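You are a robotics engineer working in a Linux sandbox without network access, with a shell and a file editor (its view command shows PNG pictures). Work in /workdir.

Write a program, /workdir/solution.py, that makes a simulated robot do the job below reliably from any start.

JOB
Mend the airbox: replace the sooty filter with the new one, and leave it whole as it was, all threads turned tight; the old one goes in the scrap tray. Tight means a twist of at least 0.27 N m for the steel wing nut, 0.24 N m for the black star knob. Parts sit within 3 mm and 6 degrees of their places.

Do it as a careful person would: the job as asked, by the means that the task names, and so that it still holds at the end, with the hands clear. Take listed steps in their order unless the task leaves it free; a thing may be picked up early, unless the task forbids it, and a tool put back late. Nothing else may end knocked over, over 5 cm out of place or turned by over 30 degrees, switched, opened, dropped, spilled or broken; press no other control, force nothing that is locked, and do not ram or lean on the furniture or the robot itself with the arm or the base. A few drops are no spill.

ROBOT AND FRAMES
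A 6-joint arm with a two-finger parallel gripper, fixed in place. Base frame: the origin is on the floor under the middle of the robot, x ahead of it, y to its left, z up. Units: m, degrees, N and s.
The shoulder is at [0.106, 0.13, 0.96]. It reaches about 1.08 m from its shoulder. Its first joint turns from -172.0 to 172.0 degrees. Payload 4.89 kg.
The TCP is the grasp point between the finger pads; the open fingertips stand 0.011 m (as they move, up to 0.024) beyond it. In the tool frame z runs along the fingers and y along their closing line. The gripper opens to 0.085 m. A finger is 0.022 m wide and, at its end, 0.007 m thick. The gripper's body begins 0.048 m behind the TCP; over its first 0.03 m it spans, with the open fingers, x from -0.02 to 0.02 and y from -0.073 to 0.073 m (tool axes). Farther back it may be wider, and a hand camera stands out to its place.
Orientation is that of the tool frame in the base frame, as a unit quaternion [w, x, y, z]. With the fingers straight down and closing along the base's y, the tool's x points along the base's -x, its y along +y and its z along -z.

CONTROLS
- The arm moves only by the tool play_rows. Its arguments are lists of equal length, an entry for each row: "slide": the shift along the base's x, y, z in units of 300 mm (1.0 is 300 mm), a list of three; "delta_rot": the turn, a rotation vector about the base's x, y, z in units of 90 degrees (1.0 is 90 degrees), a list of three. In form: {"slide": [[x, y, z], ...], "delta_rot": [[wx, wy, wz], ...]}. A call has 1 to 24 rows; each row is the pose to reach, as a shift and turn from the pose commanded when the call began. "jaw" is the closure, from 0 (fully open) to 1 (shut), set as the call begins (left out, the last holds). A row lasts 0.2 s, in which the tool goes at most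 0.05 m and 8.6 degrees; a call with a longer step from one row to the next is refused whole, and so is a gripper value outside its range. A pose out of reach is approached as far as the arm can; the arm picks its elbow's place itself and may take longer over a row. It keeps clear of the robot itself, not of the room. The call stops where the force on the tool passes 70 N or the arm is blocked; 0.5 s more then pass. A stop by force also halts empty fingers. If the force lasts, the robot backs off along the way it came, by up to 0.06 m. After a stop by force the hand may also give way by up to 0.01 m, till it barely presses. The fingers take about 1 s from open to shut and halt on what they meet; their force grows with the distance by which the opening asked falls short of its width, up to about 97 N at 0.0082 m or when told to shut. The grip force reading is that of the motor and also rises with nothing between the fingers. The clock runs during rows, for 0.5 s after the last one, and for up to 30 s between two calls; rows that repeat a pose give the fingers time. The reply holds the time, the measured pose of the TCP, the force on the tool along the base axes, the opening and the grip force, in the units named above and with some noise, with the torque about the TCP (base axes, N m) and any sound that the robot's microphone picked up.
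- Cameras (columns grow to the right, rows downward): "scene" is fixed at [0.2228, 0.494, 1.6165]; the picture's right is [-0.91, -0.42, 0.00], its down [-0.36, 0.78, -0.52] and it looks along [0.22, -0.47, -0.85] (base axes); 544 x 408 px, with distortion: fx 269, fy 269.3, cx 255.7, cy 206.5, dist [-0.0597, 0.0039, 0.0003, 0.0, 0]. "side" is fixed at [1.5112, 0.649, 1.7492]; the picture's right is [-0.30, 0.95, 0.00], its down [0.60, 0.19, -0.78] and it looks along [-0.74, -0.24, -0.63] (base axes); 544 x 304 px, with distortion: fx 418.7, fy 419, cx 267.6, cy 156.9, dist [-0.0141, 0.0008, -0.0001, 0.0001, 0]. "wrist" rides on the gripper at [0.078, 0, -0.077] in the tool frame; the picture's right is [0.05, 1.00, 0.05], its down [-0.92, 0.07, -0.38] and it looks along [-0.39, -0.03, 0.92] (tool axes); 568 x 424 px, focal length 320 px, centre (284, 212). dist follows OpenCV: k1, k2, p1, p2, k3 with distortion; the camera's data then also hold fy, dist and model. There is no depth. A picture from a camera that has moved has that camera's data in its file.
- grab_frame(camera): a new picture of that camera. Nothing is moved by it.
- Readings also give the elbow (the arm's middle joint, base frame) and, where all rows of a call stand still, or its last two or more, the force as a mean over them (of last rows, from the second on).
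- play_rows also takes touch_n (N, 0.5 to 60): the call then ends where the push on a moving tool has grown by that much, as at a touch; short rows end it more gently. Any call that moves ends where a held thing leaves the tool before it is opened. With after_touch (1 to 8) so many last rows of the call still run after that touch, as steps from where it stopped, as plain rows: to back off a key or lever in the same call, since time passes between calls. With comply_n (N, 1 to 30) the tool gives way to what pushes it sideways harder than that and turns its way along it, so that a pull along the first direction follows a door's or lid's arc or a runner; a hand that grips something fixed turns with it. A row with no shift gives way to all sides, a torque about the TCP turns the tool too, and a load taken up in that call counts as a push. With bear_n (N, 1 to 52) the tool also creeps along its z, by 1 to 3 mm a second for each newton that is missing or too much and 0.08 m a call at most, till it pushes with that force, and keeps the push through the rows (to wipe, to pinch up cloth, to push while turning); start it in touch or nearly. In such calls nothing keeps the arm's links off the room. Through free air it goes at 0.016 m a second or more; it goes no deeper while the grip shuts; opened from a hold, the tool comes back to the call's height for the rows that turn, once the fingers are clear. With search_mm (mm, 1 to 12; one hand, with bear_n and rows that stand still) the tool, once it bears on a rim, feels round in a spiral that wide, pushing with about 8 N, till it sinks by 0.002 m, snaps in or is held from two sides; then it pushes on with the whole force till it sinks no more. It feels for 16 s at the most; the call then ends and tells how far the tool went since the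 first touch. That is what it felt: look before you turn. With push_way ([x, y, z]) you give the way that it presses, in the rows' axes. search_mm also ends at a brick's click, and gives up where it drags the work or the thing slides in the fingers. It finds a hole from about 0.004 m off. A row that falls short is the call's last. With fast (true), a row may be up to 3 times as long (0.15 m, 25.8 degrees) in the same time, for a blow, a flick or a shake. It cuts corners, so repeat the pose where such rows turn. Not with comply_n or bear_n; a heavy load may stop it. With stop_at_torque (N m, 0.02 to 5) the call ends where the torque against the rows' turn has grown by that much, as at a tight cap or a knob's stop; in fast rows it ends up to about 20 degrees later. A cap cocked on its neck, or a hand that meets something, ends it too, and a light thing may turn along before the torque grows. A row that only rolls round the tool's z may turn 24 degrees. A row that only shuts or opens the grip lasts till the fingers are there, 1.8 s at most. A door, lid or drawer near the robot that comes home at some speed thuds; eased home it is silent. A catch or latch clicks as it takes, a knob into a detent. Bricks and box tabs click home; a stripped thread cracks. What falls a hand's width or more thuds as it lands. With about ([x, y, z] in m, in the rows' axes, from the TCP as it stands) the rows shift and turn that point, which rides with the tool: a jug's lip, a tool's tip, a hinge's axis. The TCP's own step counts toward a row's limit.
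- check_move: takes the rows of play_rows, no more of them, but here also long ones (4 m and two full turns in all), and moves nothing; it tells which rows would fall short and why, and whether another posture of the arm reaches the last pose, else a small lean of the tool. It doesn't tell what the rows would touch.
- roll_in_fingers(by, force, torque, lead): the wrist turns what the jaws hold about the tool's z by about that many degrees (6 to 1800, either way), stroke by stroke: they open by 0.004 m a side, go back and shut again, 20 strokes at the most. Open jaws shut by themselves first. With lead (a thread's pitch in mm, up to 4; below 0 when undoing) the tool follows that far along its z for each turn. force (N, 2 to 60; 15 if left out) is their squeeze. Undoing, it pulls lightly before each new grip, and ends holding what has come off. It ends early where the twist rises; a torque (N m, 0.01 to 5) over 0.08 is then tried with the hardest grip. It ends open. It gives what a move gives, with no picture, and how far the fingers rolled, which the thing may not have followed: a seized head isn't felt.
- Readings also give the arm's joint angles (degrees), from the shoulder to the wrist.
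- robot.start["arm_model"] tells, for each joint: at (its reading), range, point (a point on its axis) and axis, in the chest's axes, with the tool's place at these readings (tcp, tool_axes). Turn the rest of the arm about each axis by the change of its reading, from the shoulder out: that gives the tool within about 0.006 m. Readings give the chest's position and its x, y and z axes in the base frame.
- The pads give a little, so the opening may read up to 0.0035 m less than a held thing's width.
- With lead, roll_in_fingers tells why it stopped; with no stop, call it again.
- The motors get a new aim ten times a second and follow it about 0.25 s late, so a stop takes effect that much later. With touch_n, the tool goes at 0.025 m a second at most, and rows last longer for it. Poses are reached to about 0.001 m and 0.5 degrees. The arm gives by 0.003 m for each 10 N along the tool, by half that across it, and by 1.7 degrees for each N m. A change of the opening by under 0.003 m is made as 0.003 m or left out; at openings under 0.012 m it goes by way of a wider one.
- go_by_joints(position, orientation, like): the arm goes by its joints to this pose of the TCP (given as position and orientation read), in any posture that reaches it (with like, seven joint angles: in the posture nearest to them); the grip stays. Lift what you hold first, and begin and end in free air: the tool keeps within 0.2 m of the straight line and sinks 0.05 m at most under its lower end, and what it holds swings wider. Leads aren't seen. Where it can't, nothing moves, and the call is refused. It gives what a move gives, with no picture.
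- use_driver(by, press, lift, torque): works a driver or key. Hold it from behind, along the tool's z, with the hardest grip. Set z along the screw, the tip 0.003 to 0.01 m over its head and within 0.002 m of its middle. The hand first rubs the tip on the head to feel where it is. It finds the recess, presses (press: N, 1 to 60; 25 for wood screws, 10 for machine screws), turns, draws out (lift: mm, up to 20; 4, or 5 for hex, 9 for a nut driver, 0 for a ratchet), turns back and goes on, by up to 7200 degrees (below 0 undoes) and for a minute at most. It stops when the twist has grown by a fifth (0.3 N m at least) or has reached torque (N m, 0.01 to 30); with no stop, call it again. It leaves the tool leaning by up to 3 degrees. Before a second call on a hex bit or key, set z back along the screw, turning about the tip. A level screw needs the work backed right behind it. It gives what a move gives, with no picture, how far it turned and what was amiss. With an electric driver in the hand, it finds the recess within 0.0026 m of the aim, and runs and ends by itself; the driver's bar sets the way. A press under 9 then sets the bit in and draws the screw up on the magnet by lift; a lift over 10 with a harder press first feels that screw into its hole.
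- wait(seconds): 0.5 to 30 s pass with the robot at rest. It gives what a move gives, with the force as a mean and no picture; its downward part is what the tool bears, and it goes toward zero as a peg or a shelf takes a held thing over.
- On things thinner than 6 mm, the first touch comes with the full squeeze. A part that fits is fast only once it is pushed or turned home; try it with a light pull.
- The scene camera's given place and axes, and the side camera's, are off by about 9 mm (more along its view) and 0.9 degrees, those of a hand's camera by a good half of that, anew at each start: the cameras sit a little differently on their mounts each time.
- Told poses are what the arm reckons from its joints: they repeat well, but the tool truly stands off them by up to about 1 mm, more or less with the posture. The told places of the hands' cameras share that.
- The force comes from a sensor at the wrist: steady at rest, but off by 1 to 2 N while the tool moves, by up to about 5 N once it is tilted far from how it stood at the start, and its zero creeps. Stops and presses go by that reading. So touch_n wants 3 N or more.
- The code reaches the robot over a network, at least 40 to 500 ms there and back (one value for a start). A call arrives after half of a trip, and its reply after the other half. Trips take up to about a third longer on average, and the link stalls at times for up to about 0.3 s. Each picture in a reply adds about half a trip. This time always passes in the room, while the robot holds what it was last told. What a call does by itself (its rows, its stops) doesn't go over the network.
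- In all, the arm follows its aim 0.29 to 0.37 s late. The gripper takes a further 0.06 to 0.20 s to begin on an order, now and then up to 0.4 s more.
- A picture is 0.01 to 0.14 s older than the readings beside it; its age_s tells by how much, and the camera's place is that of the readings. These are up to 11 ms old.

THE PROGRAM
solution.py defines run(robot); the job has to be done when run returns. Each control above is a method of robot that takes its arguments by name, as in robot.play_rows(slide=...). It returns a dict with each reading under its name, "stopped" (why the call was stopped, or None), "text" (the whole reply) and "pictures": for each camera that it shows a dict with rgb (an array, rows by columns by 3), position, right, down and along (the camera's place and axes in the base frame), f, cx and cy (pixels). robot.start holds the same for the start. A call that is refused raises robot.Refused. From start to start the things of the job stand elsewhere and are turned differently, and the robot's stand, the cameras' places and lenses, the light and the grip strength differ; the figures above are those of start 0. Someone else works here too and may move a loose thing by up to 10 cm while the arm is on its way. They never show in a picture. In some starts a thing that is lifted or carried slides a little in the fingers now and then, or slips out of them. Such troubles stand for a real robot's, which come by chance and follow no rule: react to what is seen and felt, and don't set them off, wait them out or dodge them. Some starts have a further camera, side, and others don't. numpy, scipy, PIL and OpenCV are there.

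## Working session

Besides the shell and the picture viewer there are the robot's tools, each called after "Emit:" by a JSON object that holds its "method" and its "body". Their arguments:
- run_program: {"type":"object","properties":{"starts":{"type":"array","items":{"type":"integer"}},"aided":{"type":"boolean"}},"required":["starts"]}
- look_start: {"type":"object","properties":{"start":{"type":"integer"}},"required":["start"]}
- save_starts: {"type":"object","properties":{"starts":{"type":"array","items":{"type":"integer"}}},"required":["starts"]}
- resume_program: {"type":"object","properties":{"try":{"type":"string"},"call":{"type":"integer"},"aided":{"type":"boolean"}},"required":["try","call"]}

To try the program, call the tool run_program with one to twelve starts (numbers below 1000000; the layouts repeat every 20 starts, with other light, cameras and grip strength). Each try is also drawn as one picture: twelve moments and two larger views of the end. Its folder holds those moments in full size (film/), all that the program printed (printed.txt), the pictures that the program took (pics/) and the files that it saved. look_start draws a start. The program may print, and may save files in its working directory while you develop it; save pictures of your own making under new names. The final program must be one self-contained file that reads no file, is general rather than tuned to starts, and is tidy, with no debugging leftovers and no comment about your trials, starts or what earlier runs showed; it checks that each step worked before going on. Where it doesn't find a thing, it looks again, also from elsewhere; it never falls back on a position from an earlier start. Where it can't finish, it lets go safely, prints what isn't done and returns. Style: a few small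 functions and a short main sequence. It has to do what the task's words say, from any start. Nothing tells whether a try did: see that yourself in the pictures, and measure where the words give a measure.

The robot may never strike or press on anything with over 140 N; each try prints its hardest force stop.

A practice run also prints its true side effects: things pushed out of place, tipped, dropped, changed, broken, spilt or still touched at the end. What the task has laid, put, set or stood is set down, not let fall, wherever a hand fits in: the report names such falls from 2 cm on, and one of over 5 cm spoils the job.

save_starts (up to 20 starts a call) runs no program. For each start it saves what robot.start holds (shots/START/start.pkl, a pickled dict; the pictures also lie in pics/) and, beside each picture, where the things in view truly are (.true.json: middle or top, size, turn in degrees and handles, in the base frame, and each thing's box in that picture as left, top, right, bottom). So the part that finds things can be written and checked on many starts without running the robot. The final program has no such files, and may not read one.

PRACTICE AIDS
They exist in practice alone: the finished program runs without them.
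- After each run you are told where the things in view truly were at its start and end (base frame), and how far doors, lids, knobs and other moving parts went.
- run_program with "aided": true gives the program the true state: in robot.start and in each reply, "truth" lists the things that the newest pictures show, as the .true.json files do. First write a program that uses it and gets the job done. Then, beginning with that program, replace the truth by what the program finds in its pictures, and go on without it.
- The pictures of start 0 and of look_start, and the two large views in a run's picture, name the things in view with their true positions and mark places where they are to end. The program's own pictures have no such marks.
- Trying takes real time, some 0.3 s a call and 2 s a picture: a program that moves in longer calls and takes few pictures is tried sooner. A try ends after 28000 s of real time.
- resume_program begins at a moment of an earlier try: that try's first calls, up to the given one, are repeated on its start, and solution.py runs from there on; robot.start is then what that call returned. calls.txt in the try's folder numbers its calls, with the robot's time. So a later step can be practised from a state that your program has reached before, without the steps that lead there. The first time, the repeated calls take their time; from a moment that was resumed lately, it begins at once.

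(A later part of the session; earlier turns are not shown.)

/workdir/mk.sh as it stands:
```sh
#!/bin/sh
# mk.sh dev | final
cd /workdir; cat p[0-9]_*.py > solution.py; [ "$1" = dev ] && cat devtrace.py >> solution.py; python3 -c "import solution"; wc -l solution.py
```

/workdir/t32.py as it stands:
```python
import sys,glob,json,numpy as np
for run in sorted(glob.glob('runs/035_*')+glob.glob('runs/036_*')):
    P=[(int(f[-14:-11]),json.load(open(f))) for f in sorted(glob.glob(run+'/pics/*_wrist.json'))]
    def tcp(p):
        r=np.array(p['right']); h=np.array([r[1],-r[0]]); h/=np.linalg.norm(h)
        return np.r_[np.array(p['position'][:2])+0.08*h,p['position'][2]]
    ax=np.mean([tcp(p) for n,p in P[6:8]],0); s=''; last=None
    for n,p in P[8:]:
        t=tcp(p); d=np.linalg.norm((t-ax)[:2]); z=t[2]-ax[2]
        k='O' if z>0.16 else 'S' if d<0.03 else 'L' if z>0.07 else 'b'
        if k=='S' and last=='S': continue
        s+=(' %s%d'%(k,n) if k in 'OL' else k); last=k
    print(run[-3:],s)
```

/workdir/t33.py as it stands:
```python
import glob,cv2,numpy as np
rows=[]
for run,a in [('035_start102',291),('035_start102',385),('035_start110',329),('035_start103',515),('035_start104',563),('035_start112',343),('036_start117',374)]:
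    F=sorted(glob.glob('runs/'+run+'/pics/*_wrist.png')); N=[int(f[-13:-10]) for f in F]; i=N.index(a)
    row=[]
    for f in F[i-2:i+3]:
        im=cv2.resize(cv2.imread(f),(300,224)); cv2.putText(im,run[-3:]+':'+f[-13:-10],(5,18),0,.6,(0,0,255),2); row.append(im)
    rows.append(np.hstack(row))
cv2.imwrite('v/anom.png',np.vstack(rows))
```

Emit:
{"method": "resume_program", "body": {"try": "036_start114", "call": 490, "aided": true}}

```text
start 114: the program ran to its end; ended at 978 s after 39 calls; force stops 0; side effects: the hand isn't clear of af element; picture: runs/041_start114/film.png
truly, at the start (base frame, m): new filter middle [0.592, 0.421, 0.787], turned 110.0 degrees; yellow airbox hood middle [0.465, 0.465, 0.866], turned 48.0 degrees; black star knob middle [0.465, 0.465, 0.917], turned 48.0 degrees; scrap top [0.563, 0.588, 0.766], turned 34.0 degrees; airbox leaflet middle [0.335, 0.666, 0.896], turned 42.0 degrees
truly, at the end (base frame, m): new filter middle [0.465, 0.465, 0.849], turned -23.0 degrees; yellow airbox hood middle [0.538, 0.318, 0.804], turned 48.0 degrees; steel wing nut middle [0.465, 0.465, 0.883], turned 67.0 degrees; black star knob middle [0.427, 0.298, 0.771], turned 47.0 degrees; sooty filter middle [0.562, 0.589, 0.792], turned 48.0 degrees; scrap top [0.563, 0.588, 0.766], turned 34.0 degrees; scrap tray middle [0.563, 0.588, 0.778], turned 34.0 degrees; airbox leaflet middle [0.335, 0.666, 0.896], turned 42.0 degrees; gold friction plate middle [0.756, 0.587, 0.766], turned 56.0 degrees; white rope pulley middle [0.714, 0.741, 0.774], turned 54.0 degrees
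steel wing nut yaw 74.0
None -> 75.0 | []
0.27 -> -9.0 | ['fingers rolled: 39.0']
0.27 -> -7.0 | ['fingers rolled: 0.0', 'stopped: the twist at the wrist rose to the torque asked for']
0.4 -> -6.0 | ['fingers rolled: 0.0', 'stopped: the twist at the wrist rose to the torque asked for']
0.5 -> -5.0 | ['fingers rolled: 0.0', 'stopped: the twist at the wrist rose to the torque asked for']
0.7 -> -7.0 | ['fingers rolled: 0.0', 'stopped: the twist at the wrist rose to the torque asked for']
```

Emit:
{"method": "resume_program", "body": {"try": "035_start101", "call": 539, "aided": true}}

```text
start 101: the program ran to its end; ended at 1289 s after 39 calls; force stops 0; side effects: the hand isn't clear of af knob; picture: runs/042_start101/film.png
truly, at the start (base frame, m): new filter middle [0.711, 0.496, 0.749], turned -71.0 degrees; yellow airbox hood middle [0.555, 0.468, 0.825], turned 43.0 degrees; black star knob middle [0.555, 0.468, 0.876], turned 40.0 degrees; scrap top [0.672, 0.67, 0.729], turned 37.0 degrees
truly, at the end (base frame, m): new filter middle [0.555, 0.468, 0.809], turned -70.0 degrees; yellow airbox hood middle [0.555, 0.469, 0.825], turned 43.0 degrees; black star knob middle [0.555, 0.468, 0.874], turned 152.0 degrees; sooty filter middle [0.672, 0.668, 0.754], turned -17.0 degrees; scrap top [0.672, 0.67, 0.729], turned 37.0 degrees; airbox leaflet middle [0.424, 0.698, 0.844], turned 42.0 degrees; scrap tray middle [0.672, 0.67, 0.74], turned 37.0 degrees; white rope pulley middle [0.836, 0.757, 0.737], turned 33.0 degrees
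truly, parts that move: door lever turns from 0 (shut) to 40 (open) degrees: -0 at the start, -0 to -0 on the way, -0 at the end
black star knob yaw 164.0
None -> 75.0 | []
0.24 -> 21.0 | ['fingers rolled: 39.0', 'stopped: the twist at the wrist rose to the torque asked for']
0.24 -> 12.0 | ['fingers rolled: 0.0', 'stopped: the twist at the wrist rose to the torque asked for']
0.4 -> 6.0 | ['fingers rolled: 0.0', 'stopped: the twist at the wrist rose to the torque asked for']
0.5 -> 0.0 | ['fingers rolled: 0.0', 'stopped: the twist at the wrist rose to the torque asked for']
0.7 -> -12.0 | ['fingers rolled: 5.0', 'stopped: the twist at the wrist rose to the torque asked for']
```

Emit:
{"method": "resume_program", "body": {"try": "035_start101", "call": 413, "aided": true}}

```text
start 101: the program ran to its end; ended at 1042 s after 39 calls; force stops 0; side effects: the hand isn't clear of af wing; picture: runs/043_start101/film.png
truly, at the start (base frame, m): new filter middle [0.711, 0.496, 0.749], turned -71.0 degrees; yellow airbox hood middle [0.555, 0.468, 0.825], turned 43.0 degrees; black star knob middle [0.555, 0.468, 0.876], turned 40.0 degrees; scrap top [0.672, 0.67, 0.729], turned 37.0 degrees
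truly, at the end (base frame, m): new filter middle [0.555, 0.468, 0.809], turned -71.0 degrees; yellow airbox hood middle [0.605, 0.336, 0.766], turned 43.0 degrees; steel wing nut middle [0.555, 0.468, 0.842], turned 63.0 degrees; black star knob middle [0.487, 0.314, 0.733], turned 5.0 degrees; sooty filter middle [0.672, 0.668, 0.754], turned -17.0 degrees; scrap top [0.672, 0.67, 0.729], turned 37.0 degrees; airbox leaflet middle [0.424, 0.698, 0.844], turned 42.0 degrees; scrap tray middle [0.672, 0.67, 0.74], turned 37.0 degrees; white rope pulley middle [0.836, 0.757, 0.737], turned 33.0 degrees; gold friction plate middle [0.947, 0.63, 0.729], turned 68.0 degrees
truly, parts that move: door lever turns from 0 (shut) to 40 (open) degrees: -0 at the start, -0 to -0 on the way, -0 at the end
steel wing nut yaw 66.0
None -> -4.0 | []
0.27 -> -4.0 | ['fingers rolled: 0.0', 'stopped: the twist at the wrist rose to the torque asked for']
0.27 -> -4.0 | ['fingers rolled: 0.0', 'stopped: the twist at the wrist rose to the torque asked for']
0.4 -> -4.0 | ['fingers rolled: 0.0', 'stopped: the twist at the wrist rose to the torque asked for']
0.5 -> 8.0 | ['fingers rolled: 91.0', 'stopped: the twist at the wrist rose to the torque asked for']
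0.7 -> -3.0 | ['fingers rolled: 100.0', 'stopped: the twist at the wrist rose to the torque asked for']
```

```bash
cd /workdir && ./mk.sh final && md5sum solution.py final_035.py runs/036_start114/solution.py
```

```text
939 solution.py
47dda697005c7aa0c487611b6f8f15ac  solution.py
47dda697005c7aa0c487611b6f8f15ac  final_035.py
47dda697005c7aa0c487611b6f8f15ac  runs/036_start114/solution.py
```

```bash
cd /workdir; md5sum solution.py
```

```text
47dda697005c7aa0c487611b6f8f15ac  solution.py
```

Emit:
{"method": "run_program", "body": {"starts": [4100,52301,7702,91803,33306,618008,24410,80513,170717,456719]}}

```text
start 4100: the program ran to its end; ended at 1137 s after 604 calls; force stops 0; side effects: none; picture: runs/044_start4100/film.png
truly, at the start (base frame, m): new filter middle [0.642, 0.434, 0.806], turned -89.0 degrees; yellow airbox hood middle [0.478, 0.456, 0.884], turned 47.0 degrees; black star knob middle [0.478, 0.456, 0.934], turned 96.0 degrees; scrap top [0.693, 0.608, 0.786], turned -112.0 degrees; airbox leaflet middle [0.267, 0.589, 0.919], turned 46.0 degrees
truly, at the end (base frame, m): new filter middle [0.477, 0.456, 0.868], turned -34.0 degrees; yellow airbox hood middle [0.478, 0.456, 0.884], turned 47.0 degrees; black star knob middle [0.478, 0.456, 0.933], turned -78.0 degrees; sooty filter middle [0.692, 0.609, 0.81], turned -28.0 degrees; scrap top [0.693, 0.608, 0.786], turned -112.0 degrees; airbox leaflet middle [0.267, 0.589, 0.919], turned 46.0 degrees; scrap tray middle [0.693, 0.608, 0.797], turned -112.0 degrees
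The airbox is mended.

start 52301: the program ran to its end; ended at 982 s after 542 calls; force stops 0; side effects: none; picture: runs/044_start52301/film.png
truly, at the start (base frame, m): new filter middle [0.711, 0.496, 0.749], turned -71.0 degrees; yellow airbox hood middle [0.555, 0.468, 0.825], turned 43.0 degrees; black star knob middle [0.555, 0.468, 0.876], turned 40.0 degrees; scrap top [0.672, 0.67, 0.729], turned 37.0 degrees
truly, at the end (base frame, m): new filter middle [0.555, 0.469, 0.809], turned -68.0 degrees; yellow airbox hood middle [0.554, 0.469, 0.825], turned 43.0 degrees; black star knob middle [0.555, 0.468, 0.874], turned 138.0 degrees; sooty filter middle [0.673, 0.673, 0.754], turned -31.0 degrees; scrap top [0.672, 0.67, 0.729], turned 37.0 degrees; airbox leaflet middle [0.424, 0.698, 0.844], turned 42.0 degrees; scrap tray middle [0.672, 0.67, 0.74], turned 37.0 degrees
The airbox is mended.

start 7702: the program ran to its end; ended at 1004 s after 583 calls; force stops 0; side effects: none; picture: runs/044_start7702/film.png
truly, at the start (base frame, m): new filter middle [0.508, 0.409, 0.638], turned -139.0 degrees; yellow airbox hood middle [0.397, 0.473, 0.707], turned 39.0 degrees; black star knob middle [0.397, 0.473, 0.752], turned -93.0 degrees; scrap top [0.527, 0.619, 0.62], turned 34.0 degrees
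truly, at the end (base frame, m): new filter middle [0.398, 0.473, 0.693], turned -59.0 degrees; yellow airbox hood middle [0.398, 0.473, 0.707], turned 39.0 degrees; black star knob middle [0.397, 0.473, 0.75], turned 165.0 degrees; sooty filter middle [0.525, 0.621, 0.642], turned 54.0 degrees; scrap top [0.527, 0.619, 0.62], turned 34.0 degrees; airbox leaflet middle [0.251, 0.651, 0.733], turned 40.0 degrees; scrap tray middle [0.527, 0.619, 0.63], turned 34.0 degrees; gold friction plate middle [0.71, 0.622, 0.621], turned 12.0 degrees
The airbox is mended.

start 91803: the program ran to its end; ended at 1211 s after 567 calls; force stops 0; side effects: none; picture: runs/044_start91803/film.png
truly, at the start (base frame, m): new filter middle [0.669, 0.396, 0.705], turned -86.0 degrees; yellow airbox hood middle [0.426, 0.424, 0.782], turned 45.0 degrees; black star knob middle [0.426, 0.424, 0.832], turned -9.0 degrees; scrap top [0.592, 0.58, 0.684], turned 57.0 degrees; airbox leaflet middle [0.272, 0.635, 0.81], turned 36.0 degrees; scrap tray middle [0.592, 0.58, 0.696], turned 57.0 degrees
truly, at the end (base frame, m): new filter middle [0.426, 0.424, 0.765], turned -83.0 degrees; yellow airbox hood middle [0.427, 0.425, 0.782], turned 45.0 degrees; black star knob middle [0.426, 0.424, 0.831], turned -132.0 degrees; sooty filter middle [0.593, 0.581, 0.709], turned 47.0 degrees; scrap top [0.592, 0.58, 0.684], turned 57.0 degrees; airbox leaflet middle [0.272, 0.635, 0.81], turned 36.0 degrees; scrap tray middle [0.592, 0.58, 0.696], turned 57.0 degrees
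The airbox is mended.

start 33306: the program ran to its end; ended at 1077 s after 543 calls; force stops 0; side effects: none; picture: runs/044_start33306/film.png
truly, at the start (base frame, m): new filter middle [0.625, 0.75, 0.628], turned -50.0 degrees; yellow airbox hood middle [0.405, 0.653, 0.698], turned 51.0 degrees; black star knob middle [0.405, 0.653, 0.745], turned 51.0 degrees; scrap top [0.468, 0.826, 0.608], turned 53.0 degrees; door lever middle [-0.182, 0.568, 0.899], turned to -0.0 degrees (shut 0.0, open 40.0); door middle [-0.355, 0.356, 0.88], turned to 0.0 degrees (shut 0.0, open 100.0)
truly, at the end (base frame, m): new filter middle [0.406, 0.653, 0.683], turned 27.0 degrees; yellow airbox hood middle [0.405, 0.653, 0.698], turned 51.0 degrees; black star knob middle [0.405, 0.653, 0.745], turned -136.0 degrees; sooty filter middle [0.464, 0.828, 0.632], turned 6.0 degrees; scrap top [0.468, 0.826, 0.608], turned 53.0 degrees; airbox leaflet middle [0.237, 0.834, 0.723], turned 50.0 degrees; scrap tray middle [0.468, 0.826, 0.618], turned 53.0 degrees
truly, parts that move: door lever turns from 0 (shut) to 40 (open) degrees: -0 at the start, -0 to -0 on the way, -0 at the end; door turns from 0 (shut) to 100 (open) degrees: 0 at the start, 0 to 0 on the way, 0 at the end
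The airbox is mended.

start 618008: the program ran to its end; ended at 1015 s after 584 calls; force stops 0; side effects: none; picture: runs/044_start618008/film.png
truly, at the start (base frame, m): new filter middle [0.659, 0.494, 0.712], turned -11.0 degrees; yellow airbox hood middle [0.517, 0.5, 0.781], turned 46.0 degrees; black star knob middle [0.517, 0.5, 0.827], turned 103.0 degrees; scrap top [0.621, 0.626, 0.694], turned 46.0 degrees; door lever middle [-0.144, 0.437, 0.906], turned to -0.0 degrees (shut 0.0, open 40.0); door middle [-0.33, 0.246, 0.887], turned to 0.0 degrees (shut 0.0, open 100.0)
truly, at the end (base frame, m): new filter middle [0.517, 0.5, 0.766], turned -11.0 degrees; yellow airbox hood middle [0.517, 0.5, 0.781], turned 45.0 degrees; black star knob middle [0.517, 0.5, 0.825], turned 176.0 degrees; sooty filter middle [0.621, 0.627, 0.716], turned 46.0 degrees; scrap top [0.621, 0.627, 0.694], turned 46.0 degrees; scrap tray middle [0.621, 0.627, 0.703], turned 46.0 degrees; airbox leaflet middle [0.369, 0.711, 0.811], turned 42.0 degrees; gold friction plate middle [0.783, 0.629, 0.694], turned 80.0 degrees
truly, parts that move: door lever turns from 0 (shut) to 40 (open) degrees: -0 at the start, -0 to -0 on the way, -0 at the end; door turns from 0 (shut) to 100 (open) degrees: 0 at the start, 0 to 0 on the way, 0 at the end
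The airbox is mended.

start 24410: the program ran to its end; ended at 1097 s after 568 calls; force stops 0; side effects: none; picture: runs/044_start24410/film.png
truly, at the start (base frame, m): new filter middle [0.493, 0.565, 0.659], turned -74.0 degrees; yellow airbox hood middle [0.317, 0.561, 0.729], turned 51.0 degrees; black star knob middle [0.317, 0.561, 0.777], turned 51.0 degrees; scrap top [0.386, 0.468, 0.639], turned -35.0 degrees; airbox leaflet middle [0.221, 0.754, 0.745], turned 40.0 degrees
truly, at the end (base frame, m): new filter middle [0.316, 0.561, 0.714], turned -62.0 degrees; yellow airbox hood middle [0.317, 0.561, 0.729], turned 52.0 degrees; black star knob middle [0.317, 0.561, 0.777], turned -75.0 degrees; sooty filter middle [0.385, 0.469, 0.663], turned 51.0 degrees; scrap top [0.386, 0.468, 0.639], turned -35.0 degrees; scrap tray middle [0.386, 0.468, 0.648], turned -35.0 degrees; airbox leaflet middle [0.221, 0.754, 0.745], turned 40.0 degrees; gold friction plate middle [0.621, 0.732, 0.639], turned 83.0 degrees; white rope pulley middle [0.541, 0.847, 0.647], turned 95.0 degrees
The airbox is mended.

start 80513: the program ran to its end; ended at 1087 s after 542 calls; force stops 0; side effects: none; picture: runs/044_start80513/film.png
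truly, at the start (base frame, m): new filter middle [0.691, 0.521, 0.742], turned -148.0 degrees; yellow airbox hood middle [0.506, 0.441, 0.811], turned 40.0 degrees; black star knob middle [0.506, 0.441, 0.857], turned -126.0 degrees; scrap top [0.624, 0.625, 0.723], turned 71.0 degrees
truly, at the end (base frame, m): new filter middle [0.506, 0.442, 0.796], turned -135.0 degrees; yellow airbox hood middle [0.506, 0.442, 0.811], turned 40.0 degrees; black star knob middle [0.506, 0.441, 0.856], turned 50.0 degrees; sooty filter middle [0.625, 0.626, 0.745], turned 40.0 degrees; scrap top [0.624, 0.625, 0.723], turned 71.0 degrees; airbox leaflet middle [0.309, 0.591, 0.837], turned 44.0 degrees; scrap tray middle [0.624, 0.625, 0.733], turned 71.0 degrees
The airbox is mended.

start 170717: the program ran to its end; ended at 1025 s after 590 calls; force stops 0; side effects: none; picture: runs/044_start170717/film.png
truly, at the start (base frame, m): new filter middle [0.557, 0.405, 0.674], turned 142.0 degrees; yellow airbox hood middle [0.379, 0.454, 0.748], turned 52.0 degrees; black star knob middle [0.379, 0.454, 0.798], turned 52.0 degrees; scrap top [0.502, 0.576, 0.652], turned 22.0 degrees
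truly, at the end (base frame, m): new filter middle [0.379, 0.455, 0.731], turned 30.0 degrees; yellow airbox hood middle [0.379, 0.454, 0.748], turned 52.0 degrees; black star knob middle [0.379, 0.454, 0.798], turned -112.0 degrees; sooty filter middle [0.501, 0.578, 0.677], turned 55.0 degrees; scrap top [0.502, 0.576, 0.652], turned 22.0 degrees; scrap tray middle [0.502, 0.576, 0.661], turned 22.0 degrees; airbox leaflet middle [0.158, 0.61, 0.762], turned 46.0 degrees
The airbox is mended.

start 456719: the program ran to its end; ended at 1020 s after 582 calls; force stops 0; side effects: none; picture: runs/044_start456719/film.png
truly, at the start (base frame, m): new filter middle [0.607, 0.504, 0.86], turned -174.0 degrees; yellow airbox hood middle [0.413, 0.446, 0.952], turned 40.0 degrees; black star knob middle [0.413, 0.446, 1.013], turned 142.0 degrees; scrap top [0.541, 0.398, 0.834], turned 147.0 degrees; airbox leaflet middle [0.194, 0.622, 0.99], turned 45.0 degrees; door lever middle [-0.253, 0.488, 1.185], turned to -0.0 degrees (shut 0.0, open 40.0)
truly, at the end (base frame, m): new filter middle [0.413, 0.446, 0.932], turned -116.0 degrees; yellow airbox hood middle [0.412, 0.446, 0.952], turned 41.0 degrees; black star knob middle [0.413, 0.446, 1.012], turned 89.0 degrees; sooty filter middle [0.542, 0.401, 0.864], turned 40.0 degrees; scrap top [0.541, 0.398, 0.834], turned 147.0 degrees; scrap tray middle [0.541, 0.398, 0.846], turned 147.0 degrees; airbox leaflet middle [0.194, 0.622, 0.99], turned 45.0 degrees
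truly, parts that move: door lever turns from 0 (shut) to 40 (open) degrees: -0 at the start, -0 to -0 on the way, -0 at the end
The airbox is mended.
```

```bash
cd /workdir && sed "s,glob.glob('runs/035_\*')+glob.glob('runs/036_\*'),glob.glob('runs/044_*'),; s,run\[-3:\],run[14:]," t32.py > t34.py && python3 t34.py && python3 - <<'E'
import glob,cv2,numpy as np
T=[]
for run in sorted(glob.glob('runs/044_*')):
    im=cv2.resize(cv2.imread(sorted(glob.glob(run+'/pics/*_wrist.png'))[-1]),(300,224)); cv2.putText(im,run[14:],(5,18),0,.6,(0,0,255),2); T.append(im)
cv2.imwrite('v/ends.png',np.vstack([np.hstack(T[:5]),np.hstack(T[5:])]))
E
md5sum solution.py
```

```text
170717  O35 L54 O58Sbb O170Sbb O198Sbb L313 L316Sbb L340bbSb L382 L385bbSb L520SbbS
24410  O36 L54 O58Sbb O153Sbb O179Sbb L288 L291 L294Sbb L319bbSbbSb L522SbbS
33306  O36 L54 O58Sbb O153Sbb O179Sbb L295 L299Sbb L323bbSbbSb L498SbbS
4100  O37 L57 O61Sbb O166Sbb O194Sbb L331 L334Sbb L360bbSbbSb L544SbbS
456719  O36 L54 O58Sbb O144Sbb O170Sbb L315 L318Sbb L343b L354SbbSb L535SbbS
52301  O36 L54 O58Sbb O145Sbb O171Sbb L279 L282Sbb L306bbSbbSb L476SbbS
618008  O35 L54 O58Sbb O144Sbb O170Sbb L307 L310Sbb L334bbSbbSb L520SbbS
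7702  O34 L50 O54Sbb O140Sbb O166Sbb L296 L300Sbb L324b L335 L338bbSbbSb L526SbbS
80513  O36 L55 O59Sbb O148S O164Sbb O192Sbb L287 L290Sbb L315bbSbbSb L483SbbS
91803  O36 L54 O58Sbb O169Sbb O195Sbb L295 L298Sbb L323bbSbbSb L498SbbS
47dda697005c7aa0c487611b6f8f15ac  solution.py
```

View /workdir/v/ends.png

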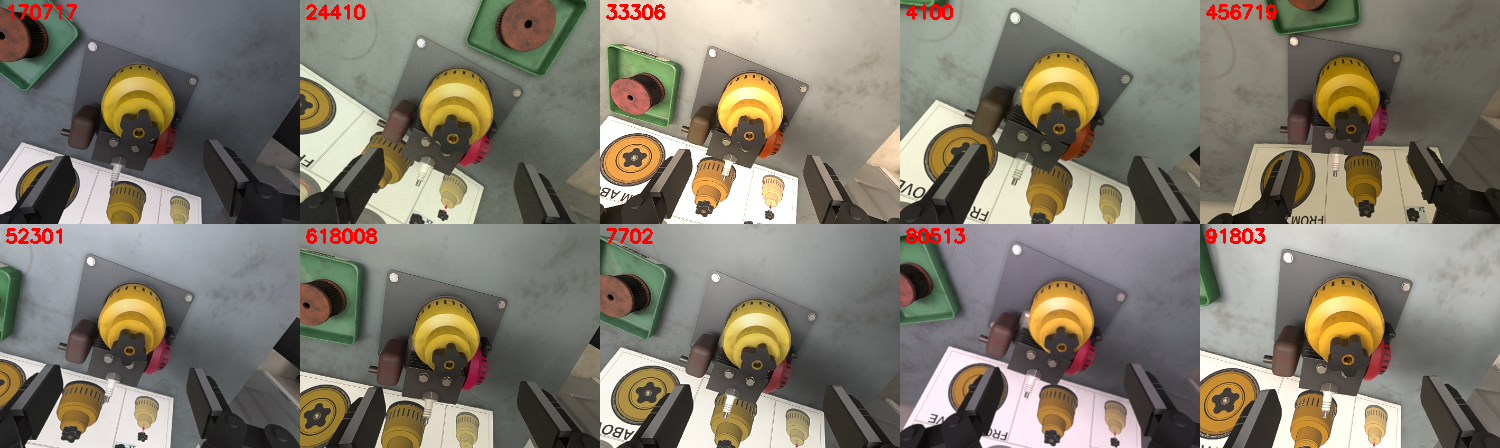

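```bash
cd /workdir && sed "s/^for run,a in .*/for run,a in [('044_start80513',164),('044_start7702',335),('044_start170717',382)]:/" t33.py > t35.py && python3 t35.py; sed -n 148,170p runs/044_start80513/calls.txt | tr '\n' ';'
```

```text
148 295.1 s play_rows;149 296.7 s play_rows;150 298.3 s play_rows;151 300.1 s play_rows;152 300.4 s grab_frame;153 302.2 s play_rows;154 304.6 s play_rows;155 306.8 s play_rows;156 307.9 s play_rows;157 308.3 s grab_frame;158 310.9 s play_rows;159 313.1 s play_rows;160 314.5 s play_rows;161 315.6 s play_rows;162 316.0 s grab_frame;163 318.4 s play_rows;164 318.7 s grab_frame;165 320.7 s play_rows;166 323.1 s play_rows;167 324.8 s play_rows;168 327.0 s play_rows;169 330.8 s play_rows;170 332.5 s play_rows;
```

View /workdir/v/anom.png

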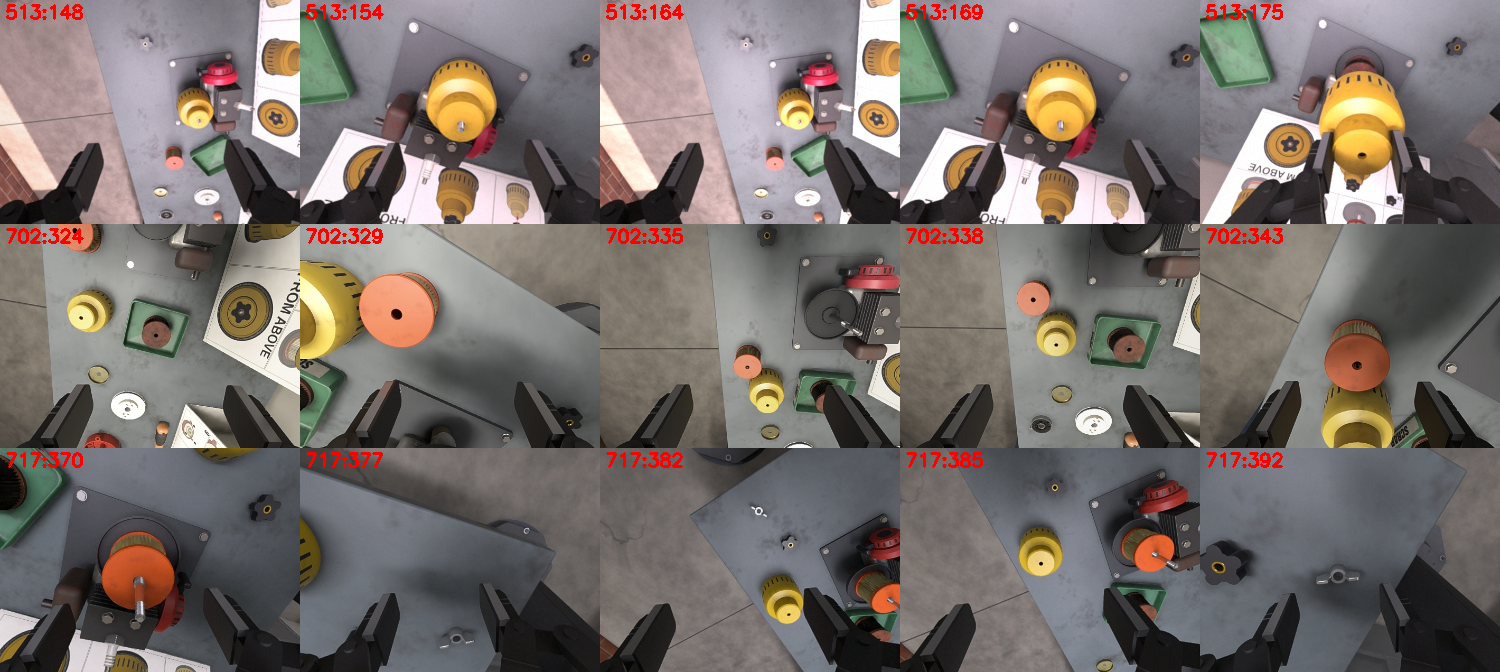

